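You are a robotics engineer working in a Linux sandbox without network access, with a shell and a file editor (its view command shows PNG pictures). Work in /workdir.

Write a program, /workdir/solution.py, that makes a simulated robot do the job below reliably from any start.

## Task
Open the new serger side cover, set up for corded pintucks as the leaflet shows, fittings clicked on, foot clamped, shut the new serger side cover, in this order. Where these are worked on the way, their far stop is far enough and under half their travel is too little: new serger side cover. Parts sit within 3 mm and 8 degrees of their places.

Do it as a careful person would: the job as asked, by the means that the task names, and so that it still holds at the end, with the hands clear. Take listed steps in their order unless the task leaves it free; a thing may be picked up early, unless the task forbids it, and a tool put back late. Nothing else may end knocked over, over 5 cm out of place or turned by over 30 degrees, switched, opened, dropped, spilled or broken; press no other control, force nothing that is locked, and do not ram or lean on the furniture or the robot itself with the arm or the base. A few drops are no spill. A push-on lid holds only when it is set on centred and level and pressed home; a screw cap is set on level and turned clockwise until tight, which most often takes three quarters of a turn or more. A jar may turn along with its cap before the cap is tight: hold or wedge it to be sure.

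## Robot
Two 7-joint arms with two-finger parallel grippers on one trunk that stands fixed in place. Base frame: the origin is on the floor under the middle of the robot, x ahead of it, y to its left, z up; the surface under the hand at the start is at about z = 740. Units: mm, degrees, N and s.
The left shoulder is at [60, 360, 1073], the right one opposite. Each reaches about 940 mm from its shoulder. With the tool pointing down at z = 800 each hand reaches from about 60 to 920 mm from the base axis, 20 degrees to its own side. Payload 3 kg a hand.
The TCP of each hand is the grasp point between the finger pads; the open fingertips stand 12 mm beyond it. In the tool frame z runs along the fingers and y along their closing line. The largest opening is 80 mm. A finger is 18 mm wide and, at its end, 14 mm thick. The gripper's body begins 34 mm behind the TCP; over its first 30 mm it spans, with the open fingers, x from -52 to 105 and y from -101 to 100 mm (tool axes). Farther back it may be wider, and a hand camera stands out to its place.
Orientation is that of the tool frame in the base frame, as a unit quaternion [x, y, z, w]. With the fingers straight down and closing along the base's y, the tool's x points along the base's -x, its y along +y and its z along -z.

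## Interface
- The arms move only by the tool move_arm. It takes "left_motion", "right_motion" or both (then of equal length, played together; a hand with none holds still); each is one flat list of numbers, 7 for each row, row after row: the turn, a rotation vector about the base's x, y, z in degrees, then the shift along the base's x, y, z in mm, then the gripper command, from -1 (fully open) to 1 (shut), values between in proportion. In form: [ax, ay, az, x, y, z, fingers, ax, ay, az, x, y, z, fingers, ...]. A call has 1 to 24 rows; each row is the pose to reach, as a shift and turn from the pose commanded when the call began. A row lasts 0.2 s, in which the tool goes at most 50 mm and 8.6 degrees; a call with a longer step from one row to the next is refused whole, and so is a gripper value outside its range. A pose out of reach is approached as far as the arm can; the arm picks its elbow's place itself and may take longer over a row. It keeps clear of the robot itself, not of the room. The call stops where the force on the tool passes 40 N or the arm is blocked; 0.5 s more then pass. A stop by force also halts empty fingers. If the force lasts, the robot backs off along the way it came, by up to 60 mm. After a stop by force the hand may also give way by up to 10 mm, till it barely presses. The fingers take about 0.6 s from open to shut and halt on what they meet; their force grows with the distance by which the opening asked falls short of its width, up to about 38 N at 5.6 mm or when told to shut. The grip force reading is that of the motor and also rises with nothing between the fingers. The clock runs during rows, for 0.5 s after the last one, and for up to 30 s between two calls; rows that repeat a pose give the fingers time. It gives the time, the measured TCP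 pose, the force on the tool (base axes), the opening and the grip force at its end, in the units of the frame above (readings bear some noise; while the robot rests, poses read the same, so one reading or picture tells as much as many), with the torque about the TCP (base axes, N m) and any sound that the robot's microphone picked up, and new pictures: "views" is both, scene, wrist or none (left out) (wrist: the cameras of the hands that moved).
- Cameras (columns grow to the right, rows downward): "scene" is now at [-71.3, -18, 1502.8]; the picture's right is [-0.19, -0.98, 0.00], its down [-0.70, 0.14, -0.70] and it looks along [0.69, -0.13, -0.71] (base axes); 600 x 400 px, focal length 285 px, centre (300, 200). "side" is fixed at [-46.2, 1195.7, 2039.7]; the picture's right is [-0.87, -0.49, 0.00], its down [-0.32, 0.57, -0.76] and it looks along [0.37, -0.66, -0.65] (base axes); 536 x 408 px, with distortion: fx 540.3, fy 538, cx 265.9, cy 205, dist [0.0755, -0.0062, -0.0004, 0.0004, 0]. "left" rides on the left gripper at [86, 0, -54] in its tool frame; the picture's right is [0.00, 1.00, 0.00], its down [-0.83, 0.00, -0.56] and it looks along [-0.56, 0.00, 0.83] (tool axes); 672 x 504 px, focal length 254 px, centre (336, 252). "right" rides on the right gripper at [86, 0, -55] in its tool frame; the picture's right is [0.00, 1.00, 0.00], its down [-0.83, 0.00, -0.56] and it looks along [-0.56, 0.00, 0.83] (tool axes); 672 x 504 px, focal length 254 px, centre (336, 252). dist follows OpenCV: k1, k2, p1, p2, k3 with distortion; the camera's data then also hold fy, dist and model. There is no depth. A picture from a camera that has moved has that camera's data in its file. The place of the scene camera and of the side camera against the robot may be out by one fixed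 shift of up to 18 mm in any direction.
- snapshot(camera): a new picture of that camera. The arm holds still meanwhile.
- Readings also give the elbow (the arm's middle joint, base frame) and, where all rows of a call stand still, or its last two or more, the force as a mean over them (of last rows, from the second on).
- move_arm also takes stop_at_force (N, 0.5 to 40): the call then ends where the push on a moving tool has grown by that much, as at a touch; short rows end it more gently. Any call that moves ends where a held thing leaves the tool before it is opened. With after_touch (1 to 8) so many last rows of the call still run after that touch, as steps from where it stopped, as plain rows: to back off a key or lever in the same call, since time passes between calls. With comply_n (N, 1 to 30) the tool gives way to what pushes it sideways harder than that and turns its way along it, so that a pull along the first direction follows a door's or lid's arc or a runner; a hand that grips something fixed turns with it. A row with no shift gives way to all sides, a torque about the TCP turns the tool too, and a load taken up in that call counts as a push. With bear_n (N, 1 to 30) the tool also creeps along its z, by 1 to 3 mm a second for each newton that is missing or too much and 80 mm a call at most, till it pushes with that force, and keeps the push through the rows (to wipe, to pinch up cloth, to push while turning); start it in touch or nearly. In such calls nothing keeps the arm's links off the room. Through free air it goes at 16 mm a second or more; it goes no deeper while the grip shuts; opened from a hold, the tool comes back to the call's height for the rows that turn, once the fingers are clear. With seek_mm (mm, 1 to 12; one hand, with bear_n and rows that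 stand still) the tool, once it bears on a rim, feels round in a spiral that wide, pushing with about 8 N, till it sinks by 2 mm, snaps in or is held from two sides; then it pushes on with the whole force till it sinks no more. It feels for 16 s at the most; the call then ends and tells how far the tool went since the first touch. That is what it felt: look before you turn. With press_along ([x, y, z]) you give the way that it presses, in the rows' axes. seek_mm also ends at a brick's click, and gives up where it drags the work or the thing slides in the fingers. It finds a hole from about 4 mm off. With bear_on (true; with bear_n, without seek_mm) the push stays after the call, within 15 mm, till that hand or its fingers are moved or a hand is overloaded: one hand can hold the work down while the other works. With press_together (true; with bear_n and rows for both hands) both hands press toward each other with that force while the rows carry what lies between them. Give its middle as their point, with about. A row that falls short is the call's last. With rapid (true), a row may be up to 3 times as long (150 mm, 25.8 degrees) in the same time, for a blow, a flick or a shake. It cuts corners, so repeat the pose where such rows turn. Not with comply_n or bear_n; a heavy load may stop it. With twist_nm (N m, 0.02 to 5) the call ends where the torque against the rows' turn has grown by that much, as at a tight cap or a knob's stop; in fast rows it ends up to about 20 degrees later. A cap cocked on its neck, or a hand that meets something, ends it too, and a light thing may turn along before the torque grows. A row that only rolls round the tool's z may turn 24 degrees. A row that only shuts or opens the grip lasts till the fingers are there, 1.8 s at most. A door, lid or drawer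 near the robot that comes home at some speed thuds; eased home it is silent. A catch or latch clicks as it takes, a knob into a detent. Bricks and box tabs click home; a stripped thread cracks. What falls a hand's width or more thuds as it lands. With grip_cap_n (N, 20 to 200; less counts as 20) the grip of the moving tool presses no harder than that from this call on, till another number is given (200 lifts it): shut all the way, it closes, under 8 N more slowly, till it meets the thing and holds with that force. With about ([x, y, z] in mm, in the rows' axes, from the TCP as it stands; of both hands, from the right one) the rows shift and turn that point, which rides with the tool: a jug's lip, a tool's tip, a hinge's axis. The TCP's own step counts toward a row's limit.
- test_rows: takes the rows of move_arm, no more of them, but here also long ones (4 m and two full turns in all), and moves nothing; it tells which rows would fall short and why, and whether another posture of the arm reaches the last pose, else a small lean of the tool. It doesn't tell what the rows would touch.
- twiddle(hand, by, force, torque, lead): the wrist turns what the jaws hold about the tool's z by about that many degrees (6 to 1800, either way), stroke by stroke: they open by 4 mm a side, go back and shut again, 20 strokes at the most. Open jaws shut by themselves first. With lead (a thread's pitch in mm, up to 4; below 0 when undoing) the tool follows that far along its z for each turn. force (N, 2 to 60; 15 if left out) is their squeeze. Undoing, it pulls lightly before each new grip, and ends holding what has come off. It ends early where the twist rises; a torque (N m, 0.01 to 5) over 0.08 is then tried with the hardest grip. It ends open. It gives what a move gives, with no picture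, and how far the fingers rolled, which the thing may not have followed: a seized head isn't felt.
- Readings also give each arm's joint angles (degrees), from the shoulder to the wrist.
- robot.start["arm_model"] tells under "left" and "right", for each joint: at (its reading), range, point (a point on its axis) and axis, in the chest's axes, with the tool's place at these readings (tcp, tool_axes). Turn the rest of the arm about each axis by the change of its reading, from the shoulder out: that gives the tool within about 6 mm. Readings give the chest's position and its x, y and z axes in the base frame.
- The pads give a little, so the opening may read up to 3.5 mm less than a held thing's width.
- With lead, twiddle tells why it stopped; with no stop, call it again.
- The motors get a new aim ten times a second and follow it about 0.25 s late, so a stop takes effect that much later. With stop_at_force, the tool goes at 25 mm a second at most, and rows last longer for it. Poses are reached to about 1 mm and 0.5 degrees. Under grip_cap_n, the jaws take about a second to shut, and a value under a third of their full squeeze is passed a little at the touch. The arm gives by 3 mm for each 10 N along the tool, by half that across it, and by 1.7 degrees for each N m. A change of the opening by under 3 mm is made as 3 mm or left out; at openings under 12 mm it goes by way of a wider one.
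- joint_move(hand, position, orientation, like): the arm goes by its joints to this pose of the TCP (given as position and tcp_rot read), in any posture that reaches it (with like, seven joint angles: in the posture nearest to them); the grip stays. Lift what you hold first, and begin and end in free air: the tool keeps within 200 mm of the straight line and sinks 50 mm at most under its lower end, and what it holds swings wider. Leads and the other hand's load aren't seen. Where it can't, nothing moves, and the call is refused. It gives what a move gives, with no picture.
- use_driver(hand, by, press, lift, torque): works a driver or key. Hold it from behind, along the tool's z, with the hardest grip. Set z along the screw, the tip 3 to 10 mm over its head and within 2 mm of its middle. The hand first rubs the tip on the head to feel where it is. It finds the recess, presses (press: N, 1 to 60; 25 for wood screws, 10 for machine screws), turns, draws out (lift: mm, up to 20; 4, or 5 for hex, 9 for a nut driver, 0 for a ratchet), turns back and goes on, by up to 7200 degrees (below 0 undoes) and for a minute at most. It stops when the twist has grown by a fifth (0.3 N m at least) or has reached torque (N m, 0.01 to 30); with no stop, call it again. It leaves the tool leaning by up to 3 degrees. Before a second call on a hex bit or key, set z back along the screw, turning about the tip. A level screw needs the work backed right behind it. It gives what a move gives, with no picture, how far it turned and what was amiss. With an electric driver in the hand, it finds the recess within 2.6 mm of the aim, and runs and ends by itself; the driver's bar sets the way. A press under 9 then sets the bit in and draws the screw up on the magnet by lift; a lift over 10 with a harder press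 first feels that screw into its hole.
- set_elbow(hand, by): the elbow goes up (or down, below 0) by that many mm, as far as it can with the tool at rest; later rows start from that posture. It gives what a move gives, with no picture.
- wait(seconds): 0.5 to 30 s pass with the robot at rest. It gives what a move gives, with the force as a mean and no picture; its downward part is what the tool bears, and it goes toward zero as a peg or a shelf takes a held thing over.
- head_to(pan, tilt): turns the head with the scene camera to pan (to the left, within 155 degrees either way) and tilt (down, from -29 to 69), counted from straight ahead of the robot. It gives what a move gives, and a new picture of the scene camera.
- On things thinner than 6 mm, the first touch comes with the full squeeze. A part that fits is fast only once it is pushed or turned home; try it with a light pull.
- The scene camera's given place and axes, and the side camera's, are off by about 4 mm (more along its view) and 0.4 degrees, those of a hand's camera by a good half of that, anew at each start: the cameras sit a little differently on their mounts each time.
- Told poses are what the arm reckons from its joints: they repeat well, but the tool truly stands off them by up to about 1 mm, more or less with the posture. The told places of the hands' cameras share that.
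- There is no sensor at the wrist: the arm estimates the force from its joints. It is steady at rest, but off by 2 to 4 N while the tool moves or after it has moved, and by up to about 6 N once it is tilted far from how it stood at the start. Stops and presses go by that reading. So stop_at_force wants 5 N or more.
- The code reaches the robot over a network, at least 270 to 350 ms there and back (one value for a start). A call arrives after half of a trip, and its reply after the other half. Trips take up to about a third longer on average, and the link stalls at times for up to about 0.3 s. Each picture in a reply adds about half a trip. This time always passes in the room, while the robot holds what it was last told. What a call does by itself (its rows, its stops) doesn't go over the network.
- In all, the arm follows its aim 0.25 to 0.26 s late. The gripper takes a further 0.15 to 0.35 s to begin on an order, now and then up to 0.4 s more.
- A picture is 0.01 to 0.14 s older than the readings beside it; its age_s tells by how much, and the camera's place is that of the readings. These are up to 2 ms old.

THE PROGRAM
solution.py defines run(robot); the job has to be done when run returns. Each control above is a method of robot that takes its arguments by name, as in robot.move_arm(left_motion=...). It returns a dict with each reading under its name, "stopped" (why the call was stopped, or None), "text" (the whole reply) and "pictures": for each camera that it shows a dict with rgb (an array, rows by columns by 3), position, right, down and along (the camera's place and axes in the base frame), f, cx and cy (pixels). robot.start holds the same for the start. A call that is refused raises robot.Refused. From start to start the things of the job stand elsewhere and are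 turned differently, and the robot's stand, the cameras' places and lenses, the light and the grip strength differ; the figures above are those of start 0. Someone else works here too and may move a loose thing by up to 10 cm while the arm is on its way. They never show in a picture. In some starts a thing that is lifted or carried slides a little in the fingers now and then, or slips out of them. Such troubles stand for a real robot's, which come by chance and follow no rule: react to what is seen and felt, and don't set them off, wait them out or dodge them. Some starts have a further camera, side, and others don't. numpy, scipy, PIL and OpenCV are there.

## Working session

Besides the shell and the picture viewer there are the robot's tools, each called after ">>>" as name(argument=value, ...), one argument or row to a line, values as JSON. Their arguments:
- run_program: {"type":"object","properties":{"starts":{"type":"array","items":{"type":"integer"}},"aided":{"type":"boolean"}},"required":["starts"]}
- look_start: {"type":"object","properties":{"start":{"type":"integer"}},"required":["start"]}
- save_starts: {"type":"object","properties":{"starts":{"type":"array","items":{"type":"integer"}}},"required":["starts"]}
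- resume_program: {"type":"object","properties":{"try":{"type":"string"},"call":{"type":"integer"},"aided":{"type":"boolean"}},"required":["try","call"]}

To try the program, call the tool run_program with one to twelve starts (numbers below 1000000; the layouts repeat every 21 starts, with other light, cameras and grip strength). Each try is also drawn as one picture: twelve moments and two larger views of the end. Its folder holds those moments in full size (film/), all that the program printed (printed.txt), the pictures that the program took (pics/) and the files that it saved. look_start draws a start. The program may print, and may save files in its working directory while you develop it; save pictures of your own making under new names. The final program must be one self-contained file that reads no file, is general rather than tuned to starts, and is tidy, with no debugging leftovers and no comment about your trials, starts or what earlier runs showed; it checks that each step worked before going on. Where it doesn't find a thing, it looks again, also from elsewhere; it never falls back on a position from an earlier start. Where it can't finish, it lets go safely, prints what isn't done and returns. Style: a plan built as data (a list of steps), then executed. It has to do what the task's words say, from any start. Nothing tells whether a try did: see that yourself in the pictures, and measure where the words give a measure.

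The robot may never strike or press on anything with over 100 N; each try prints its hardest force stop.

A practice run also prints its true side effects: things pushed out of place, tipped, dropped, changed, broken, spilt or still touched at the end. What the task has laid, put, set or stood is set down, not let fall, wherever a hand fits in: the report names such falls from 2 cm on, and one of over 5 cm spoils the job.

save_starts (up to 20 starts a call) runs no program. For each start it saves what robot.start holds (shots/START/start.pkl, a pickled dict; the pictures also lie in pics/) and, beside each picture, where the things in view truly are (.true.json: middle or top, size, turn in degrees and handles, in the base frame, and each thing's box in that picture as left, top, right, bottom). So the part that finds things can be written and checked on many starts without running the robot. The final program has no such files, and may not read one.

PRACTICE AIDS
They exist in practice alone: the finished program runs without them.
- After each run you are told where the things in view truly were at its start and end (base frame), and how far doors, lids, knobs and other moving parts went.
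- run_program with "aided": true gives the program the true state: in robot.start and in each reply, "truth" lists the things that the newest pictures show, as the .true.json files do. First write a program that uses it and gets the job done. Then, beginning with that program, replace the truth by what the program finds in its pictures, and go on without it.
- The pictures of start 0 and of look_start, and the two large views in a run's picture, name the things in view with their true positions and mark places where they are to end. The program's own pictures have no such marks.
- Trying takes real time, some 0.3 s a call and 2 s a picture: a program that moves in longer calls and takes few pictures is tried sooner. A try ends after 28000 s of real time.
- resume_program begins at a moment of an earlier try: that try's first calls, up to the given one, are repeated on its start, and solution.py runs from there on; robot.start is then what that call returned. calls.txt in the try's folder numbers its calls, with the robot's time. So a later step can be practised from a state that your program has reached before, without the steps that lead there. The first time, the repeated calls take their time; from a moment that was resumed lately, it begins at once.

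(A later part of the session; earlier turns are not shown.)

>>> run_program(
  starts=[10,11,12,13,14,15,16,17,18,19,20],
)

```text
start 10: the program ran to its end; ended at 974 s after 500 calls; force stops 0; side effects: none; picture: runs/041_start10/film.png
truly, at the start (base frame, mm): new serger side cover middle [429.0, -19.0, 809.0], turned to -0.0 degrees (shut 0.0, open 55.0); corded tuck foot middle [540.0, 329.0, 764.0], turned -96.0 degrees; cone holder middle [531.0, -390.0, 762.0], turned -81.0 degrees; serger cone middle [626.0, -479.0, 796.0], turned -94.0 degrees; cone holder middle [450.0, -387.0, 762.0], turned -82.0 degrees; serger cone middle [717.0, -535.0, 796.0], turned -70.0 degrees; cone holder middle [538.0, -595.0, 762.0], turned -86.0 degrees; serger cone middle [652.0, -399.0, 796.0], turned -103.0 degrees; cord reel middle [505.0, -307.0, 758.0], turned -118.0 degrees; pintuck guide middle [539.0, 278.0, 763.0], turned -96.0 degrees; reel cap middle [455.0, -501.0, 746.0], turned -96.0 degrees; thread bar middle [887.0, -411.0, 840.0], turned 154.0 degrees; new serger hem selector middle [521.0, -232.0, 964.0], slid to -0.0 (shut 0.0, open 14.0); new serger stitch length dial middle [572.0, -283.0, 962.0], turned to 90.0 degrees (shut 0.0, open 180.0); new serger speed slider middle [476.0, -100.0, 959.0], slid to 0.0 (shut 0.0, open 20.0); new serger threading door middle [524.0, -231.0, 850.0], turned to -0.0 degrees (shut 0.0, open 85.0)
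truly, at the end (base frame, mm): new serger side cover middle [411.0, 30.0, 806.0], turned to 55.0 degrees (shut 0.0, open 55.0); corded tuck foot middle [464.0, -56.0, 859.0], turned -69.0 degrees; cone holder middle [553.0, -378.0, 759.0], turned 131.0 degrees; serger cone middle [626.0, -479.0, 796.0], turned -94.0 degrees; cone holder middle [676.0, -103.0, 971.0], turned -91.0 degrees; serger cone middle [717.0, -535.0, 796.0], turned -70.0 degrees; cone holder middle [700.0, -171.0, 971.0], turned 55.0 degrees; serger cone middle [652.0, -399.0, 796.0], turned -103.0 degrees; cord reel middle [505.0, -307.0, 758.0], turned -118.0 degrees; pintuck guide middle [421.0, -68.0, 856.0], turned -71.0 degrees; reel cap middle [455.0, -501.0, 746.0], turned -96.0 degrees; thread bar middle [887.0, -411.0, 840.0], turned 154.0 degrees; new serger stitch length dial middle [572.0, -283.0, 962.0], turned to 90.0 degrees (shut 0.0, open 180.0); new serger hem selector middle [521.0, -232.0, 964.0], slid to -0.0 (shut 0.0, open 14.0)
truly, parts that move: new serger side cover turns from 0 (shut) to 55 (open) degrees: -0 at the start, -0 to 55 on the way, 55 at the end; new serger hem selector slides from 0 (shut) to 14 (open) mm: -0 at the start, -0 to -0 on the way, -0 at the end; new serger stitch length dial turns from 0 (shut) to 180 (open) degrees: 90 at the start, 90 to 90 on the way, 90 at the end; new serger speed slider slides from 0 (shut) to 20 (open) mm: 0 at the start, 0 to 0 on the way, 0 at the end; new serger threading door turns from 0 (shut) to 85 (open) degrees: -0 at the start, -0 to -0 on the way, -0 at the end; new serger presser foot lever turns from 0 (shut) to 50 (open) degrees: 0 at the start, 0 to 50 on the way, 50 at the end; new serger presser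 bar slides from 0 (shut) to 7 (open) mm: 0 at the start, 0 to 6.5 on the way, 6.5 at the end; new serger needle bar slides from 0 (shut) to 14 (open) mm: -0 at the start, -0 to -0 on the way, -0 at the end
[244] trouble: put a cone holder on the left pin: what was gripped has slipped out of the fingers
[308] trouble: put a cone holder on the right pin: the holder 3 has slipped out of the fingers
[341] trouble: put a cone holder on the right pin: the holder 3 isn't to be seen
[373] trouble: put a cone holder on the right pin: the holder 3 isn't to be seen
[404] trouble: put a cone holder on the right pin: the holder 3 isn't to be seen
[436] trouble: put a cone holder on the right pin: the holder 3 isn't to be seen
[466] trouble: put a cone holder on the right pin: the holder 3 isn't to be seen
[500] not done: put a cone holder on the right pin; put the yellow cone on the middle pin; put the orange cone on the left pin; put the blue cone on the right pin; put the cord reel on the front pin; click the cap on over the reel; stand the thread bar in the mast; turn the bar's long arm to the left; click the bar home; shut the side cover; take the hands clear
calls 500 cpu 72

start 11: the program ran to its end; ended at 947 s after 462 calls; force stops 0; side effects: none; picture: runs/041_start11/film.png
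truly, at the start (base frame, mm): new serger side cover middle [479.0, 31.0, 809.0], turned to -0.0 degrees (shut 0.0, open 55.0); corded tuck foot middle [601.0, 252.0, 764.0], turned -53.0 degrees; cone holder middle [536.0, -216.0, 762.0], turned -81.0 degrees; serger cone middle [739.0, -422.0, 796.0], turned -102.0 degrees; cone holder middle [618.0, -379.0, 762.0], turned -79.0 degrees; serger cone middle [699.0, -516.0, 796.0], turned -82.0 degrees; cone holder middle [556.0, -548.0, 762.0], turned -66.0 degrees; serger cone middle [705.0, -327.0, 796.0], turned -110.0 degrees; cord reel middle [511.0, -353.0, 758.0], turned -100.0 degrees; pintuck guide middle [635.0, 214.0, 763.0], turned -53.0 degrees; reel cap middle [398.0, -408.0, 746.0], turned -88.0 degrees; thread bar middle [920.0, -310.0, 840.0], turned -180.0 degrees; new serger stitch length dial middle [622.0, -233.0, 962.0], turned to 90.0 degrees (shut 0.0, open 180.0); new serger presser foot lever middle [491.0, 98.0, 912.0], turned to 0.0 degrees (shut 0.0, open 50.0); new serger speed slider middle [526.0, -50.0, 959.0], slid to 0.0 (shut 0.0, open 20.0); new serger hem selector middle [571.0, -182.0, 964.0], slid to -0.0 (shut 0.0, open 14.0)
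truly, at the end (base frame, mm): new serger side cover middle [479.0, 31.0, 809.0], turned to 0.0 degrees (shut 0.0, open 55.0); corded tuck foot middle [514.0, -7.0, 859.0], turned -70.0 degrees; cone holder middle [771.0, -193.0, 971.0], turned -52.0 degrees; serger cone middle [725.0, -52.0, 1009.0], turned -101.0 degrees; cone holder middle [725.0, -52.0, 971.0], turned -74.0 degrees; serger cone middle [750.0, -120.0, 1009.0], turned -67.0 degrees; cone holder middle [750.0, -120.0, 971.0], turned 159.0 degrees; serger cone middle [771.0, -194.0, 1009.0], turned -145.0 degrees; cord reel middle [685.0, -230.0, 967.0], turned -160.0 degrees; pintuck guide middle [470.0, -18.0, 856.0], turned -70.0 degrees; reel cap middle [685.0, -230.0, 991.0], turned -58.0 degrees; thread bar middle [686.0, -122.0, 1198.0], turned -70.0 degrees; new serger stitch length dial middle [622.0, -233.0, 962.0], turned to 90.0 degrees (shut 0.0, open 180.0); new serger hem selector middle [571.0, -182.0, 964.0], slid to -0.0 (shut 0.0, open 14.0)
truly, parts that move: new serger side cover turns from 0 (shut) to 55 (open) degrees: -0 at the start, -0 to 55 on the way, 0 at the end; new serger stitch length dial turns from 0 (shut) to 180 (open) degrees: 90 at the start, 90 to 90 on the way, 90 at the end; new serger presser foot lever turns from 0 (shut) to 50 (open) degrees: 0 at the start, 0 to 50 on the way, 50 at the end; new serger speed slider slides from 0 (shut) to 20 (open) mm: 0 at the start, 0 to 0 on the way, 0 at the end; new serger hem selector slides from 0 (shut) to 14 (open) mm: -0 at the start, -0 to -0 on the way, -0 at the end; new serger threading door turns from 0 (shut) to 85 (open) degrees: -0 at the start, -0 to -0 on the way, -0 at the end; new serger needle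 bar slides from 0 (shut) to 14 (open) mm: -0 at the start, -0 to -0 on the way, -0 at the end; new serger presser bar slides from 0 (shut) to 7 (open) mm: 0 at the start, 0 to 6.6 on the way, 6.5 at the end
[267] trouble: put a cone holder on the right pin: no longer in its place: holder 3
calls 462 cpu 63

start 12: the program ran to its end; ended at 87 s after 32 calls; force stops 0; side effects: none; picture: runs/041_start12/film.png
truly, at the start (base frame, mm): new serger side cover middle [429.0, -19.0, 809.0], turned to -0.0 degrees (shut 0.0, open 55.0); corded tuck foot middle [525.0, 162.0, 764.0], turned -118.0 degrees; cone holder middle [461.0, -368.0, 762.0], turned -116.0 degrees; serger cone middle [716.0, -449.0, 796.0], turned -79.0 degrees; cone holder middle [621.0, -494.0, 762.0], turned -116.0 degrees; serger cone middle [653.0, -603.0, 796.0], turned -91.0 degrees; cone holder middle [531.0, -463.0, 762.0], turned -82.0 degrees; serger cone middle [617.0, -362.0, 796.0], turned -103.0 degrees; cord reel middle [466.0, -256.0, 758.0], turned -67.0 degrees; pintuck guide middle [505.0, 115.0, 763.0], turned -118.0 degrees; reel cap middle [447.0, -441.0, 746.0], turned -67.0 degrees; thread bar middle [800.0, -325.0, 840.0], turned -159.0 degrees; new serger stitch length dial middle [572.0, -283.0, 962.0], turned to 90.0 degrees (shut 0.0, open 180.0); new serger speed slider middle [476.0, -100.0, 959.0], slid to 0.0 (shut 0.0, open 20.0); new serger hem selector middle [521.0, -232.0, 964.0], slid to -0.0 (shut 0.0, open 14.0); new serger presser foot lever middle [441.0, 48.0, 912.0], turned to 0.0 degrees (shut 0.0, open 50.0)
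truly, at the end (base frame, mm): new serger side cover middle [429.0, -19.0, 809.0], turned to -0.0 degrees (shut 0.0, open 55.0); corded tuck foot middle [525.0, 162.0, 764.0], turned -118.0 degrees; cone holder middle [461.0, -368.0, 762.0], turned -116.0 degrees; serger cone middle [716.0, -449.0, 796.0], turned -79.0 degrees; cone holder middle [621.0, -494.0, 762.0], turned -116.0 degrees; serger cone middle [653.0, -603.0, 796.0], turned -91.0 degrees; cone holder middle [531.0, -463.0, 762.0], turned -82.0 degrees; serger cone middle [617.0, -362.0, 796.0], turned -103.0 degrees; cord reel middle [466.0, -256.0, 758.0], turned -67.0 degrees; pintuck guide middle [505.0, 115.0, 763.0], turned -118.0 degrees; reel cap middle [447.0, -441.0, 746.0], turned -67.0 degrees; thread bar middle [800.0, -325.0, 840.0], turned -159.0 degrees; new serger stitch length dial middle [572.0, -283.0, 962.0], turned to 90.0 degrees (shut 0.0, open 180.0); new serger hem selector middle [521.0, -232.0, 964.0], slid to -0.0 (shut 0.0, open 14.0)
truly, parts that move: new serger side cover turns from 0 (shut) to 55 (open) degrees: -0 at the start, -0 to -0 on the way, -0 at the end; new serger stitch length dial turns from 0 (shut) to 180 (open) degrees: 90 at the start, 90 to 90 on the way, 90 at the end; new serger speed slider slides from 0 (shut) to 20 (open) mm: 0 at the start, 0 to 0 on the way, 0 at the end; new serger hem selector slides from 0 (shut) to 14 (open) mm: -0 at the start, -0 to -0 on the way, -0 at the end; new serger presser foot lever turns from 0 (shut) to 50 (open) degrees: 0 at the start, 0 to 0 on the way, 0 at the end; new serger presser bar slides from 0 (shut) to 7 (open) mm: 0 at the start, 0 to 0 on the way, 0 at the end; new serger needle bar slides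 from 0 (shut) to 14 (open) mm: -0 at the start, -0 to -0 on the way, -0 at the end; new serger threading door turns from 0 (shut) to 85 (open) degrees: -0 at the start, -0 to -0 on the way, -0 at the end
[32] trouble: lay the foot ready on the needle plate: no way to look at the guide
[32] trouble: lay the foot ready on the needle plate: no way to look at the guide
[32] trouble: lay the foot ready on the needle plate: no way to look at the guide
[32] trouble: lay the foot ready on the needle plate: no way to look at the guide
[32] trouble: lay the foot ready on the needle plate: no way to look at the guide
[32] trouble: lay the foot ready on the needle plate: no way to look at the guide
[32] not done: lay the foot ready on the needle plate; lay the guide ready on the bed; open the side cover; slide the foot under the presser bar; clamp the foot with the lever; try the foot with a light pull; click the guide into its pocket; put a cone holder on the middle pin; put a cone holder on the left pin; put a cone holder on the right pin; put the yellow cone on the middle pin; put the orange cone on the left pin; put the blue cone on the right pin; put the cord reel on the front pin; click the cap on over the reel; stand the thread bar in the mast; turn the bar's long arm to the left; click the bar home; shut the side cover; take the hands clear
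calls 32 cpu 28

start 13: the program ran to its end; ended at 1017 s after 504 calls; force stops 0; side effects: none; picture: runs/041_start13/film.png
truly, at the start (base frame, mm): new serger side cover middle [579.0, 131.0, 809.0], turned to -0.0 degrees (shut 0.0, open 55.0); corded tuck foot middle [728.0, 442.0, 764.0], turned -117.0 degrees; cone holder middle [664.0, -247.0, 762.0], turned -81.0 degrees; serger cone middle [773.0, -318.0, 796.0], turned -92.0 degrees; cone holder middle [758.0, -230.0, 762.0], turned -108.0 degrees; serger cone middle [783.0, -460.0, 796.0], turned -92.0 degrees; cone holder middle [643.0, -440.0, 762.0], turned -65.0 degrees; serger cone middle [662.0, -155.0, 796.0], turned -109.0 degrees; cord reel middle [583.0, -250.0, 758.0], turned -100.0 degrees; pintuck guide middle [708.0, 395.0, 763.0], turned -117.0 degrees; reel cap middle [696.0, -326.0, 746.0], turned -85.0 degrees; thread bar middle [949.0, -327.0, 840.0], turned -159.0 degrees; new serger hem selector middle [671.0, -82.0, 964.0], slid to -0.0 (shut 0.0, open 14.0); new serger stitch length dial middle [722.0, -133.0, 962.0], turned to 90.0 degrees (shut 0.0, open 180.0); new serger presser foot lever middle [591.0, 198.0, 912.0], turned to 0.0 degrees (shut 0.0, open 50.0); new serger speed slider middle [626.0, 50.0, 959.0], slid to 0.0 (shut 0.0, open 20.0)
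truly, at the end (base frame, mm): new serger side cover middle [579.0, 131.0, 809.0], turned to 0.0 degrees (shut 0.0, open 55.0); corded tuck foot middle [614.0, 93.0, 859.0], turned -70.0 degrees; cone holder middle [871.0, -94.0, 971.0], turned -141.0 degrees; serger cone middle [825.0, 49.0, 1009.0], turned -63.0 degrees; cone holder middle [826.0, 47.0, 971.0], turned -172.0 degrees; serger cone middle [850.0, -20.0, 1009.0], turned -157.0 degrees; cone holder middle [850.0, -21.0, 971.0], turned -136.0 degrees; serger cone middle [871.0, -94.0, 1009.0], turned -114.0 degrees; cord reel middle [785.0, -129.0, 967.0], turned 100.0 degrees; pintuck guide middle [570.0, 82.0, 856.0], turned -68.0 degrees; reel cap middle [785.0, -130.0, 991.0], turned -55.0 degrees; thread bar middle [786.0, -22.0, 1198.0], turned -70.0 degrees
truly, parts that move: new serger side cover turns from 0 (shut) to 55 (open) degrees: -0 at the start, -0 to 55 on the way, 0 at the end; new serger hem selector slides from 0 (shut) to 14 (open) mm: -0 at the start, -0 to -0 on the way, -0 at the end; new serger stitch length dial turns from 0 (shut) to 180 (open) degrees: 90 at the start, 90 to 90 on the way, 90 at the end; new serger presser foot lever turns from 0 (shut) to 50 (open) degrees: 0 at the start, 0 to 50 on the way, 50 at the end; new serger speed slider slides from 0 (shut) to 20 (open) mm: 0 at the start, 0 to 0 on the way, 0 at the end; new serger needle bar slides from 0 (shut) to 14 (open) mm: -0 at the start, -0 to -0 on the way, -0 at the end; new serger presser bar slides from 0 (shut) to 7 (open) mm: 0 at the start, 0 to 6.6 on the way, 6.6 at the end; new serger looper cover turns from 0 (shut) to 80 (open) degrees: 0 at the start, 0 to 0 on the way, -0 at the end
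calls 504 cpu 61

start 14: the program ran to its end; ended at 760 s after 360 calls; force stops 0; side effects: none; picture: runs/041_start14/film.png
truly, at the start (base frame, mm): new serger side cover middle [479.0, 131.0, 809.0], turned to -0.0 degrees (shut 0.0, open 55.0); corded tuck foot middle [504.0, 335.0, 764.0], turned -58.0 degrees; cone holder middle [652.0, -219.0, 762.0], turned -115.0 degrees; serger cone middle [764.0, -317.0, 796.0], turned -73.0 degrees; cone holder middle [569.0, -318.0, 762.0], turned -97.0 degrees; serger cone middle [672.0, -326.0, 796.0], turned -91.0 degrees; cone holder middle [554.0, -395.0, 762.0], turned -93.0 degrees; serger cone middle [536.0, -124.0, 796.0], turned -79.0 degrees; cord reel middle [403.0, -207.0, 758.0], turned -93.0 degrees; pintuck guide middle [535.0, 294.0, 763.0], turned -58.0 degrees; reel cap middle [508.0, -225.0, 746.0], turned -88.0 degrees; thread bar middle [928.0, -217.0, 840.0], turned -177.0 degrees; new serger stitch length dial middle [622.0, -133.0, 962.0], turned to 90.0 degrees (shut 0.0, open 180.0); new serger hem selector middle [571.0, -82.0, 964.0], slid to -0.0 (shut 0.0, open 14.0); new serger presser foot lever middle [491.0, 198.0, 912.0], turned to 0.0 degrees (shut 0.0, open 50.0); new serger speed slider middle [526.0, 50.0, 959.0], slid to 0.0 (shut 0.0, open 20.0)
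truly, at the end (base frame, mm): new serger side cover middle [461.0, 180.0, 806.0], turned to 55.0 degrees (shut 0.0, open 55.0); corded tuck foot middle [513.0, 94.0, 859.0], turned -70.0 degrees; cone holder middle [771.0, -93.0, 971.0], turned -84.0 degrees; serger cone middle [724.0, 48.0, 1009.0], turned -73.0 degrees; cone holder middle [750.0, -21.0, 971.0], turned -128.0 degrees; serger cone middle [749.0, -20.0, 1009.0], turned 164.0 degrees; cone holder middle [725.0, 48.0, 971.0], turned -88.0 degrees; serger cone middle [552.0, -106.0, 796.0], turned -79.0 degrees; cord reel middle [403.0, -207.0, 758.0], turned -93.0 degrees; pintuck guide middle [470.0, 82.0, 856.0], turned -71.0 degrees; reel cap middle [508.0, -225.0, 746.0], turned -88.0 degrees; thread bar middle [928.0, -217.0, 840.0], turned -177.0 degrees; new serger presser foot lever middle [496.0, 200.0, 900.0], turned to 50.0 degrees (shut 0.0, open 50.0)
truly, parts that move: new serger side cover turns from 0 (shut) to 55 (open) degrees: -0 at the start, -0 to 55 on the way, 55 at the end; new serger stitch length dial turns from 0 (shut) to 180 (open) degrees: 90 at the start, 90 to 90 on the way, 90 at the end; new serger hem selector slides from 0 (shut) to 14 (open) mm: -0 at the start, -0 to -0 on the way, -0 at the end; new serger presser foot lever turns from 0 (shut) to 50 (open) degrees: 0 at the start, 0 to 50 on the way, 50 at the end; new serger speed slider slides from 0 (shut) to 20 (open) mm: 0 at the start, 0 to 0 on the way, 0 at the end; new serger presser bar slides from 0 (shut) to 7 (open) mm: 0 at the start, 0 to 6.6 on the way, 6.5 at the end; new serger needle bar slides from 0 (shut) to 14 (open) mm: -0 at the start, -0 to -0 on the way, -0 at the end; new serger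 looper cover turns from 0 (shut) to 80 (open) degrees: 0 at the start, 0 to 0 on the way, 0 at the end
[325] trouble: put the blue cone on the right pin: the blue cone has slipped out of the fingers
[358] trouble: put the blue cone on the right pin: no hand can bring the blue cone to its place
[358] trouble: put the blue cone on the right pin: no hand can bring the blue cone to its place
[358] trouble: put the blue cone on the right pin: no hand can bring the blue cone to its place
[358] trouble: put the blue cone on the right pin: no hand can bring the blue cone to its place
[358] trouble: put the blue cone on the right pin: no hand can bring the blue cone to its place
[360] not done: put the blue cone on the right pin; put the cord reel on the front pin; click the cap on over the reel; stand the thread bar in the mast; turn the bar's long arm to the left; click the bar home; shut the side cover; take the hands clear
calls 360 cpu 158

start 15: the program ran to its end; ended at 1385 s after 641 calls; force stops 0; side effects: none; picture: runs/041_start15/film.png
truly, at the start (base frame, mm): new serger side cover middle [479.0, 131.0, 809.0], turned to -0.0 degrees (shut 0.0, open 55.0); corded tuck foot middle [617.0, 370.0, 764.0], turned -73.0 degrees; cone holder middle [598.0, -236.0, 762.0], turned -74.0 degrees; serger cone middle [766.0, -323.0, 796.0], turned -113.0 degrees; cone holder middle [515.0, -247.0, 762.0], turned -95.0 degrees; serger cone middle [676.0, -415.0, 796.0], turned -101.0 degrees; cone holder middle [581.0, -333.0, 762.0], turned -115.0 degrees; serger cone middle [735.0, -204.0, 796.0], turned -80.0 degrees; cord reel middle [575.0, -167.0, 758.0], turned -83.0 degrees; pintuck guide middle [636.0, 322.0, 763.0], turned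 -73.0 degrees; reel cap middle [501.0, -182.0, 746.0], turned -102.0 degrees; thread bar middle [968.0, -207.0, 840.0], turned 150.0 degrees; new serger stitch length dial middle [622.0, -133.0, 962.0], turned to 90.0 degrees (shut 0.0, open 180.0); new serger hem selector middle [571.0, -82.0, 964.0], slid to -0.0 (shut 0.0, open 14.0); new serger presser foot lever middle [491.0, 198.0, 912.0], turned to 0.0 degrees (shut 0.0, open 50.0); new serger speed slider middle [526.0, 50.0, 959.0], slid to 0.0 (shut 0.0, open 20.0)
truly, at the end (base frame, mm): new serger side cover middle [461.0, 180.0, 806.0], turned to 55.0 degrees (shut 0.0, open 55.0); corded tuck foot middle [514.0, 93.0, 859.0], turned -69.0 degrees; cone holder middle [771.0, -93.0, 971.0], turned -105.0 degrees; serger cone middle [725.0, 48.0, 1009.0], turned -113.0 degrees; cone holder middle [750.0, -20.0, 971.0], turned -120.0 degrees; serger cone middle [749.0, -19.0, 1009.0], turned 144.0 degrees; cone holder middle [725.0, 48.0, 971.0], turned -90.0 degrees; serger cone middle [771.0, -92.0, 1009.0], turned -145.0 degrees; cord reel middle [686.0, -129.0, 967.0], turned -83.0 degrees; pintuck guide middle [470.0, 82.0, 856.0], turned -70.0 degrees; reel cap middle [686.0, -130.0, 991.0], turned -74.0 degrees; thread bar middle [737.0, -33.0, 1199.0], turned -151.0 degrees; new serger presser foot lever middle [496.0, 200.0, 900.0], turned to 50.0 degrees (shut 0.0, open 50.0)
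truly, parts that move: new serger side cover turns from 0 (shut) to 55 (open) degrees: -0 at the start, -0 to 55 on the way, 55 at the end; new serger stitch length dial turns from 0 (shut) to 180 (open) degrees: 90 at the start, 90 to 90 on the way, 90 at the end; new serger hem selector slides from 0 (shut) to 14 (open) mm: -0 at the start, -0 to -0 on the way, -0 at the end; new serger presser foot lever turns from 0 (shut) to 50 (open) degrees: 0 at the start, 0 to 50 on the way, 50 at the end; new serger speed slider slides from 0 (shut) to 20 (open) mm: 0 at the start, 0 to 0 on the way, 0 at the end; new serger presser bar slides from 0 (shut) to 7 (open) mm: 0 at the start, 0 to 6.6 on the way, 6.5 at the end; new serger needle bar slides from 0 (shut) to 14 (open) mm: -0 at the start, -0 to -0 on the way, -0 at the end; new serger looper cover turns from 0 (shut) to 80 (open) degrees: 0 at the start, 0 to 0 on the way, 0 at the end
[448] trouble: turn the bar's long arm to the left: the bar isn't where it was
[481] trouble: turn the bar's long arm to the left: the bar isn't to be seen
[513] trouble: turn the bar's long arm to the left: the bar isn't to be seen
[544] trouble: turn the bar's long arm to the left: the bar isn't to be seen
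[576] trouble: turn the bar's long arm to the left: the bar isn't to be seen
[607] trouble: turn the bar's long arm to the left: the bar isn't to be seen
[641] not done: turn the bar's long arm to the left; click the bar home; shut the side cover; take the hands clear
calls 641 cpu 202

start 16: the program ran to its end; ended at 1196 s after 598 calls; force stops 0; side effects: none; picture: runs/041_start16/film.png
truly, at the start (base frame, mm): new serger side cover middle [429.0, 81.0, 809.0], turned to -0.0 degrees (shut 0.0, open 55.0); corded tuck foot middle [563.0, 285.0, 764.0], turned -112.0 degrees; cone holder middle [457.0, -294.0, 762.0], turned -116.0 degrees; serger cone middle [723.0, -334.0, 796.0], turned -114.0 degrees; cone holder middle [544.0, -376.0, 762.0], turned -85.0 degrees; serger cone middle [658.0, -426.0, 796.0], turned -72.0 degrees; cone holder middle [496.0, -467.0, 762.0], turned -83.0 degrees; serger cone middle [628.0, -276.0, 796.0], turned -74.0 degrees; cord reel middle [481.0, -178.0, 758.0], turned -111.0 degrees; pintuck guide middle [548.0, 236.0, 763.0], turned -112.0 degrees; reel cap middle [351.0, -335.0, 746.0], turned -88.0 degrees; thread bar middle [913.0, -206.0, 840.0], turned -153.0 degrees; new serger stitch length dial middle [572.0, -183.0, 962.0], turned to 90.0 degrees (shut 0.0, open 180.0); new serger hem selector middle [521.0, -132.0, 964.0], slid to -0.0 (shut 0.0, open 14.0); new serger presser foot lever middle [441.0, 148.0, 912.0], turned to 0.0 degrees (shut 0.0, open 50.0); new serger speed slider middle [476.0, 0.0, 959.0], slid to 0.0 (shut 0.0, open 20.0)
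truly, at the end (base frame, mm): new serger side cover middle [411.0, 129.0, 806.0], turned to 55.0 degrees (shut 0.0, open 55.0); corded tuck foot middle [464.0, 43.0, 859.0], turned -70.0 degrees; cone holder middle [700.0, -71.0, 971.0], turned 1.0 degrees; serger cone middle [816.0, -90.0, 763.0], turned -95.0 degrees; cone holder middle [721.0, -144.0, 971.0], turned -106.0 degrees; serger cone middle [700.0, -71.0, 1009.0], turned -58.0 degrees; cone holder middle [676.0, -2.0, 971.0], turned -82.0 degrees; serger cone middle [628.0, -276.0, 796.0], turned -74.0 degrees; cord reel middle [481.0, -178.0, 758.0], turned -111.0 degrees; pintuck guide middle [420.0, 32.0, 856.0], turned -71.0 degrees; reel cap middle [351.0, -335.0, 746.0], turned -88.0 degrees; thread bar middle [914.0, -205.0, 840.0], turned -151.0 degrees; new serger presser foot lever middle [446.0, 150.0, 900.0], turned to 50.0 degrees (shut 0.0, open 50.0); new serger stitch length dial middle [572.0, -183.0, 962.0], turned to 90.0 degrees (shut 0.0, open 180.0); new serger hem selector middle [521.0, -132.0, 964.0], slid to -0.0 (shut 0.0, open 14.0)
truly, parts that move: new serger side cover turns from 0 (shut) to 55 (open) degrees: -0 at the start, -0 to 55 on the way, 55 at the end; new serger stitch length dial turns from 0 (shut) to 180 (open) degrees: 90 at the start, 90 to 90 on the way, 90 at the end; new serger hem selector slides from 0 (shut) to 14 (open) mm: -0 at the start, -0 to -0 on the way, -0 at the end; new serger presser foot lever turns from 0 (shut) to 50 (open) degrees: 0 at the start, 0 to 50 on the way, 50 at the end; new serger speed slider slides from 0 (shut) to 20 (open) mm: 0 at the start, 0 to 0 on the way, 0 at the end; new serger threading door turns from 0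 (shut) to 85 (open) degrees: -0 at the start, -0 to -0 on the way, -0 at the end; new serger presser bar slides from 0 (shut) to 7 (open) mm: 0 at the start, 0 to 6.6 on the way, 6.6 at the end; new serger needle bar slides from 0 (shut) to 14 (open) mm: -0 at the start, -0 to -0 on the way, -0 at the end
[167] trouble: click the guide into its pocket: the guide isn't where it was put
[204] trouble: click the guide into its pocket: the guide isn't where it was put
[323] trouble: put a cone holder on the right pin: the holder 3 has slipped out of the fingers
[407] trouble: put the orange cone on the left pin: the orange cone has slipped out of the fingers
[439] trouble: put the orange cone on the left pin: the orange cone isn't to be seen
[471] trouble: put the orange cone on the left pin: the orange cone isn't to be seen
[502] trouble: put the orange cone on the left pin: the orange cone isn't to be seen
[533] trouble: put the orange cone on the left pin: the orange cone isn't to be seen
[564] trouble: put the orange cone on the left pin: the orange cone isn't to be seen
[598] not done: put the orange cone on the left pin; put the blue cone on the right pin; put the cord reel on the front pin; click the cap on over the reel; stand the thread bar in the mast; turn the bar's long arm to the left; click the bar home; shut the side cover; take the hands clear
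calls 598 cpu 84

start 17: the program ran to its end; ended at 874 s after 426 calls; force stops 0; side effects: none; picture: runs/041_start17/film.png
truly, at the start (base frame, mm): new serger side cover middle [579.0, -69.0, 809.0], turned to -0.0 degrees (shut 0.0, open 55.0); corded tuck foot middle [701.0, 251.0, 764.0], turned -83.0 degrees; cone holder middle [613.0, -399.0, 762.0], turned -114.0 degrees; serger cone middle [779.0, -529.0, 796.0], turned -83.0 degrees; cone holder middle [679.0, -530.0, 762.0], turned -87.0 degrees; serger cone middle [783.0, -636.0, 796.0], turned -97.0 degrees; cone holder middle [611.0, -591.0, 762.0], turned -88.0 degrees; serger cone middle [773.0, -397.0, 796.0], turned -55.0 degrees; cord reel middle [498.0, -394.0, 758.0], turned -87.0 degrees; pintuck guide middle [711.0, 201.0, 763.0], turned -83.0 degrees; reel cap middle [700.0, -453.0, 746.0], turned -96.0 degrees; thread bar middle [974.0, -464.0, 840.0], turned 172.0 degrees; new serger hem selector middle [671.0, -281.0, 964.0], slid to -0.0 (shut 0.0, open 14.0); new serger presser foot lever middle [591.0, -2.0, 912.0], turned to 0.0 degrees (shut 0.0, open 50.0); new serger stitch length dial middle [722.0, -333.0, 962.0], turned to 90.0 degrees (shut 0.0, open 180.0); new serger speed slider middle [626.0, -150.0, 959.0], slid to 0.0 (shut 0.0, open 20.0)
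truly, at the end (base frame, mm): new serger side cover middle [579.0, -69.0, 809.0], turned to 0.0 degrees (shut 0.0, open 55.0); corded tuck foot middle [614.0, -106.0, 859.0], turned -69.0 degrees; cone holder middle [850.0, -220.0, 971.0], turned 132.0 degrees; serger cone middle [825.0, -153.0, 1009.0], turned -83.0 degrees; cone holder middle [871.0, -293.0, 971.0], turned -73.0 degrees; serger cone middle [851.0, -219.0, 1009.0], turned -107.0 degrees; cone holder middle [826.0, -152.0, 971.0], turned 63.0 degrees; serger cone middle [871.0, -295.0, 1009.0], turned -45.0 degrees; cord reel middle [786.0, -330.0, 967.0], turned -57.0 degrees; pintuck guide middle [570.0, -118.0, 856.0], turned -70.0 degrees; reel cap middle [786.0, -330.0, 991.0], turned -67.0 degrees; thread bar middle [786.0, -222.0, 1198.0], turned -70.0 degrees; new serger hem selector middle [671.0, -281.0, 964.0], slid to -0.0 (shut 0.0, open 14.0); new serger stitch length dial middle [722.0, -333.0, 962.0], turned to 90.0 degrees (shut 0.0, open 180.0)
truly, parts that move: new serger side cover turns from 0 (shut) to 55 (open) degrees: -0 at the start, -0 to 55 on the way, 0 at the end; new serger hem selector slides from 0 (shut) to 14 (open) mm: -0 at the start, -0 to -0 on the way, -0 at the end; new serger presser foot lever turns from 0 (shut) to 50 (open) degrees: 0 at the start, 0 to 50 on the way, 50 at the end; new serger stitch length dial turns from 0 (shut) to 180 (open) degrees: 90 at the start, 90 to 90 on the way, 90 at the end; new serger speed slider slides from 0 (shut) to 20 (open) mm: 0 at the start, 0 to 0 on the way, 0 at the end; new serger needle bar slides from 0 (shut) to 14 (open) mm: -0 at the start, -0 to -0 on the way, -0 at the end; new serger threading door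 turns from 0 (shut) to 85 (open) degrees: -0 at the start, -0 to -0 on the way, -0 at the end; new serger differential feed lever turns from -15 (shut) to 38 (open) degrees: -0 at the start, -0 to -0 on the way, -0 at the end
calls 426 cpu 57

start 18: the program ran to its end; ended at 905 s after 443 calls; force stops 0; side effects: none; picture: runs/041_start18/film.png
truly, at the start (base frame, mm): new serger side cover middle [479.0, 131.0, 809.0], turned to -0.0 degrees (shut 0.0, open 55.0); corded tuck foot middle [523.0, 464.0, 764.0], turned -96.0 degrees; cone holder middle [575.0, -253.0, 762.0], turned -87.0 degrees; serger cone middle [741.0, -335.0, 796.0], turned -108.0 degrees; cone holder middle [656.0, -217.0, 762.0], turned -125.0 degrees; serger cone middle [694.0, -417.0, 796.0], turned -92.0 degrees; cone holder middle [535.0, -429.0, 762.0], turned -65.0 degrees; serger cone middle [555.0, -127.0, 796.0], turned -121.0 degrees; cord reel middle [486.0, -204.0, 758.0], turned -84.0 degrees; pintuck guide middle [521.0, 412.0, 763.0], turned -96.0 degrees; reel cap middle [487.0, -273.0, 746.0], turned -83.0 degrees; thread bar middle [904.0, -250.0, 840.0], turned 180.0 degrees; new serger presser foot lever middle [491.0, 198.0, 912.0], turned to 0.0 degrees (shut 0.0, open 50.0); new serger speed slider middle [526.0, 50.0, 959.0], slid to 0.0 (shut 0.0, open 20.0); new serger presser bar middle [550.0, 107.0, 898.0], slid to 0.0 (shut 0.0, open 7.0); new serger needle bar middle [515.0, 94.0, 891.0], slid to -0.0 (shut 0.0, open 14.0)
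truly, at the end (base frame, mm): new serger side cover middle [479.0, 131.0, 809.0], turned to 0.0 degrees (shut 0.0, open 55.0); corded tuck foot middle [514.0, 93.0, 859.0], turned -68.0 degrees; cone holder middle [750.0, -20.0, 971.0], turned 177.0 degrees; serger cone middle [725.0, 46.0, 1009.0], turned -108.0 degrees; cone holder middle [771.0, -94.0, 971.0], turned -100.0 degrees; serger cone middle [751.0, -22.0, 1009.0], turned 158.0 degrees; cone holder middle [726.0, 47.0, 971.0], turned -149.0 degrees; serger cone middle [772.0, -95.0, 1009.0], turned -85.0 degrees; cord reel middle [685.0, -131.0, 967.0], turned 87.0 degrees; pintuck guide middle [470.0, 82.0, 856.0], turned -70.0 degrees; reel cap middle [685.0, -130.0, 991.0], turned -53.0 degrees; thread bar middle [687.0, -22.0, 1198.0], turned -71.0 degrees; new serger presser foot lever middle [496.0, 200.0, 900.0], turned to 50.0 degrees (shut 0.0, open 50.0)
truly, parts that move: new serger side cover turns from 0 (shut) to 55 (open) degrees: -0 at the start, -0 to 55 on the way, 0 at the end; new serger presser foot lever turns from 0 (shut) to 50 (open) degrees: 0 at the start, 0 to 50 on the way, 50 at the end; new serger speed slider slides from 0 (shut) to 20 (open) mm: 0 at the start, 0 to 0 on the way, 0 at the end; new serger presser bar slides from 0 (shut) to 7 (open) mm: 0 at the start, 0 to 6.6 on the way, 6.5 at the end; new serger needle bar slides from 0 (shut) to 14 (open) mm: -0 at the start, -0 to -0 on the way, -0 at the end; new serger stitch length dial turns from 0 (shut) to 180 (open) degrees: 90 at the start, 90 to 90 on the way, 90 at the end; new serger hem selector slides from 0 (shut) to 14 (open) mm: -0 at the start, -0 to -0 on the way, -0 at the end; new serger looper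 cover turns from 0 (shut) to 80 (open) degrees: 0 at the start, 0 to 0 on the way, 0 at the end
calls 443 cpu 59

start 19: the program ran to its end; ended at 472 s after 234 calls; force stops 0; side effects: none; picture: runs/041_start19/film.png
truly, at the start (base frame, mm): new serger side cover middle [379.0, -69.0, 809.0], turned to -0.0 degrees (shut 0.0, open 55.0); corded tuck foot middle [429.0, 231.0, 764.0], turned -97.0 degrees; cone holder middle [553.0, -393.0, 762.0], turned -117.0 degrees; serger cone middle [646.0, -516.0, 796.0], turned -99.0 degrees; cone holder middle [403.0, -440.0, 762.0], turned -90.0 degrees; serger cone middle [618.0, -623.0, 796.0], turned -78.0 degrees; cone holder middle [479.0, -613.0, 762.0], turned -122.0 degrees; serger cone middle [559.0, -471.0, 796.0], turned -92.0 degrees; cord reel middle [467.0, -357.0, 758.0], turned -121.0 degrees; pintuck guide middle [426.0, 180.0, 763.0], turned -97.0 degrees; reel cap middle [402.0, -542.0, 746.0], turned -76.0 degrees; thread bar middle [751.0, -380.0, 840.0], turned -162.0 degrees; new serger hem selector middle [471.0, -282.0, 964.0], slid to -0.0 (shut 0.0, open 14.0); new serger stitch length dial middle [522.0, -333.0, 962.0], turned to 90.0 degrees (shut 0.0, open 180.0); new serger speed slider middle [426.0, -150.0, 959.0], slid to 0.0 (shut 0.0, open 20.0); new serger threading door middle [474.0, -281.0, 850.0], turned to -0.0 degrees (shut 0.0, open 85.0)
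truly, at the end (base frame, mm): new serger side cover middle [361.0, -20.0, 806.0], turned to 55.0 degrees (shut 0.0, open 55.0); corded tuck foot middle [414.0, -107.0, 859.0], turned -68.0 degrees; cone holder middle [553.0, -393.0, 762.0], turned -117.0 degrees; serger cone middle [646.0, -516.0, 796.0], turned -99.0 degrees; cone holder middle [403.0, -440.0, 762.0], turned -90.0 degrees; serger cone middle [618.0, -623.0, 796.0], turned -78.0 degrees; cone holder middle [479.0, -613.0, 762.0], turned -122.0 degrees; serger cone middle [559.0, -471.0, 796.0], turned -92.0 degrees; cord reel middle [467.0, -357.0, 758.0], turned -121.0 degrees; pintuck guide middle [371.0, -118.0, 856.0], turned -71.0 degrees; reel cap middle [402.0, -542.0, 746.0], turned -76.0 degrees; thread bar middle [751.0, -380.0, 840.0], turned -162.0 degrees; new serger needle bar middle [415.0, -106.0, 891.0], slid to -0.0 (shut 0.0, open 14.0); new serger feed dog middle [414.0, -106.0, 850.0], slid to 0.0 (shut 0.0, open 5.0); new serger looper cover middle [382.0, -157.0, 810.0], turned to 0.0 degrees (shut 0.0, open 80.0); new serger presser bar middle [450.0, -93.0, 892.0], slid to 6.6 (shut 0.0, open 7.0)
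truly, parts that move: new serger side cover turns from 0 (shut) to 55 (open) degrees: -0 at the start, -0 to 55 on the way, 55 at the end; new serger hem selector slides from 0 (shut) to 14 (open) mm: -0 at the start, -0 to -0 on the way, -0 at the end; new serger stitch length dial turns from 0 (shut) to 180 (open) degrees: 90 at the start, 90 to 90 on the way, 90 at the end; new serger speed slider slides from 0 (shut) to 20 (open) mm: 0 at the start, 0 to 0 on the way, 0 at the end; new serger threading door turns from 0 (shut) to 85 (open) degrees: -0 at the start, -0 to -0 on the way, -0 at the end; new serger presser foot lever turns from 0 (shut) to 50 (open) degrees: 0 at the start, 0 to 50 on the way, 50 at the end; new serger needle bar slides from 0 (shut) to 14 (open) mm: -0 at the start, -0 to -0 on the way, -0 at the end; new serger differential feed lever turns from -15 (shut) to 38 (open) degrees: -0 at the start, -0 to -0 on the way, -0 at the end
[211] trouble: put a cone holder on the middle pin: the right hand was stopped: right hand out of reach, approached as far as the arm can: row 3 (row 3: the arm would meet the robot's body; short by 8.0 mm and 0.0 degrees)
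[215] trouble: put a cone holder on the middle pin: the right hand was stopped: right hand out of reach, approached as far as the arm can: row 2 (row 2: the arm would meet the robot's body; short by 10.0 mm and 0.0 degrees)
[219] trouble: put a cone holder on the middle pin: the right hand was stopped: right hand out of reach, approached as far as the arm can: row 2 (row 2: the arm would meet the robot's body; short by 10.0 mm and 0.0 degrees)
[223] trouble: put a cone holder on the middle pin: the right hand was stopped: right hand out of reach, approached as far as the arm can: row 2 (row 2: the arm would meet the robot's body; short by 10.0 mm and 0.0 degrees)
[227] trouble: put a cone holder on the middle pin: the right hand was stopped: right hand out of reach, approached as far as the arm can: row 2 (row 2: the arm would meet the robot's body; short by 10.0 mm and 0.0 degrees)
[231] trouble: put a cone holder on the middle pin: the right hand was stopped: right hand out of reach, approached as far as the arm can: row 2 (row 2: the arm would meet the robot's body; short by 10.0 mm and 0.0 degrees)
[234] not done: put a cone holder on the middle pin; put a cone holder on the left pin; put a cone holder on the right pin; put the yellow cone on the middle pin; put the orange cone on the left pin; put the blue cone on the right pin; put the cord reel on the front pin; click the cap on over the reel; stand the thread bar in the mast; turn the bar's long arm to the left; click the bar home; shut the side cover; take the hands clear
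calls 234 cpu 67

start 20: the program ran to its end; ended at 908 s after 441 calls; force stops 0; side effects: none; picture: runs/041_start20/film.png
truly, at the start (base frame, mm): new serger side cover middle [479.0, 31.0, 809.0], turned to -0.0 degrees (shut 0.0, open 55.0); corded tuck foot middle [523.0, 235.0, 764.0], turned -106.0 degrees; cone holder middle [528.0, -231.0, 762.0], turned -94.0 degrees; serger cone middle [680.0, -429.0, 796.0], turned -82.0 degrees; cone holder middle [549.0, -336.0, 762.0], turned -90.0 degrees; serger cone middle [781.0, -459.0, 796.0], turned -82.0 degrees; cone holder middle [673.0, -525.0, 762.0], turned -52.0 degrees; serger cone middle [668.0, -342.0, 796.0], turned -113.0 degrees; cord reel middle [617.0, -251.0, 758.0], turned -74.0 degrees; pintuck guide middle [513.0, 185.0, 763.0], turned -106.0 degrees; reel cap middle [477.0, -313.0, 746.0], turned -105.0 degrees; thread bar middle [978.0, -323.0, 840.0], turned 178.0 degrees; new serger hem selector middle [571.0, -182.0, 964.0], slid to -0.0 (shut 0.0, open 14.0); new serger stitch length dial middle [622.0, -233.0, 962.0], turned to 90.0 degrees (shut 0.0, open 180.0); new serger presser foot lever middle [491.0, 98.0, 912.0], turned to 0.0 degrees (shut 0.0, open 50.0); new serger speed slider middle [526.0, -50.0, 959.0], slid to 0.0 (shut 0.0, open 20.0)
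truly, at the end (base frame, mm): new serger side cover middle [479.0, 31.0, 809.0], turned to 0.0 degrees (shut 0.0, open 55.0); corded tuck foot middle [514.0, -7.0, 859.0], turned -70.0 degrees; cone holder middle [771.0, -193.0, 971.0], turned -69.0 degrees; serger cone middle [725.0, -53.0, 1009.0], turned -81.0 degrees; cone holder middle [725.0, -52.0, 971.0], turned -89.0 degrees; serger cone middle [750.0, -120.0, 1009.0], turned -67.0 degrees; cone holder middle [749.0, -120.0, 971.0], turned 174.0 degrees; serger cone middle [771.0, -192.0, 1009.0], turned -138.0 degrees; cord reel middle [686.0, -229.0, 967.0], turned -83.0 degrees; pintuck guide middle [470.0, -18.0, 856.0], turned -70.0 degrees; reel cap middle [686.0, -230.0, 991.0], turned -76.0 degrees; thread bar middle [686.0, -122.0, 1198.0], turned -69.0 degrees; new serger stitch length dial middle [622.0, -233.0, 962.0], turned to 90.0 degrees (shut 0.0, open 180.0); new serger hem selector middle [571.0, -182.0, 964.0], slid to -0.0 (shut 0.0, open 14.0)
truly, parts that move: new serger side cover turns from 0 (shut) to 55 (open) degrees: -0 at the start, -0 to 55 on the way, 0 at the end; new serger hem selector slides from 0 (shut) to 14 (open) mm: -0 at the start, -0 to -0 on the way, -0 at the end; new serger stitch length dial turns from 0 (shut) to 180 (open) degrees: 90 at the start, 90 to 90 on the way, 90 at the end; new serger presser foot lever turns from 0 (shut) to 50 (open) degrees: 0 at the start, 0 to 50 on the way, 50 at the end; new serger speed slider slides from 0 (shut) to 20 (open) mm: 0 at the start, 0 to 0 on the way, 0 at the end; new serger threading door turns from 0 (shut) to 85 (open) degrees: -0 at the start, -0 to -0 on the way, -0 at the end; new serger needle bar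 slides from 0 (shut) to 14 (open) mm: -0 at the start, -0 to -0 on the way, -0 at the end; new serger presser bar slides from 0 (shut) to 7 (open) mm: 0 at the start, 0 to 6.6 on the way, 6.6 at the end
calls 441 cpu 60
```

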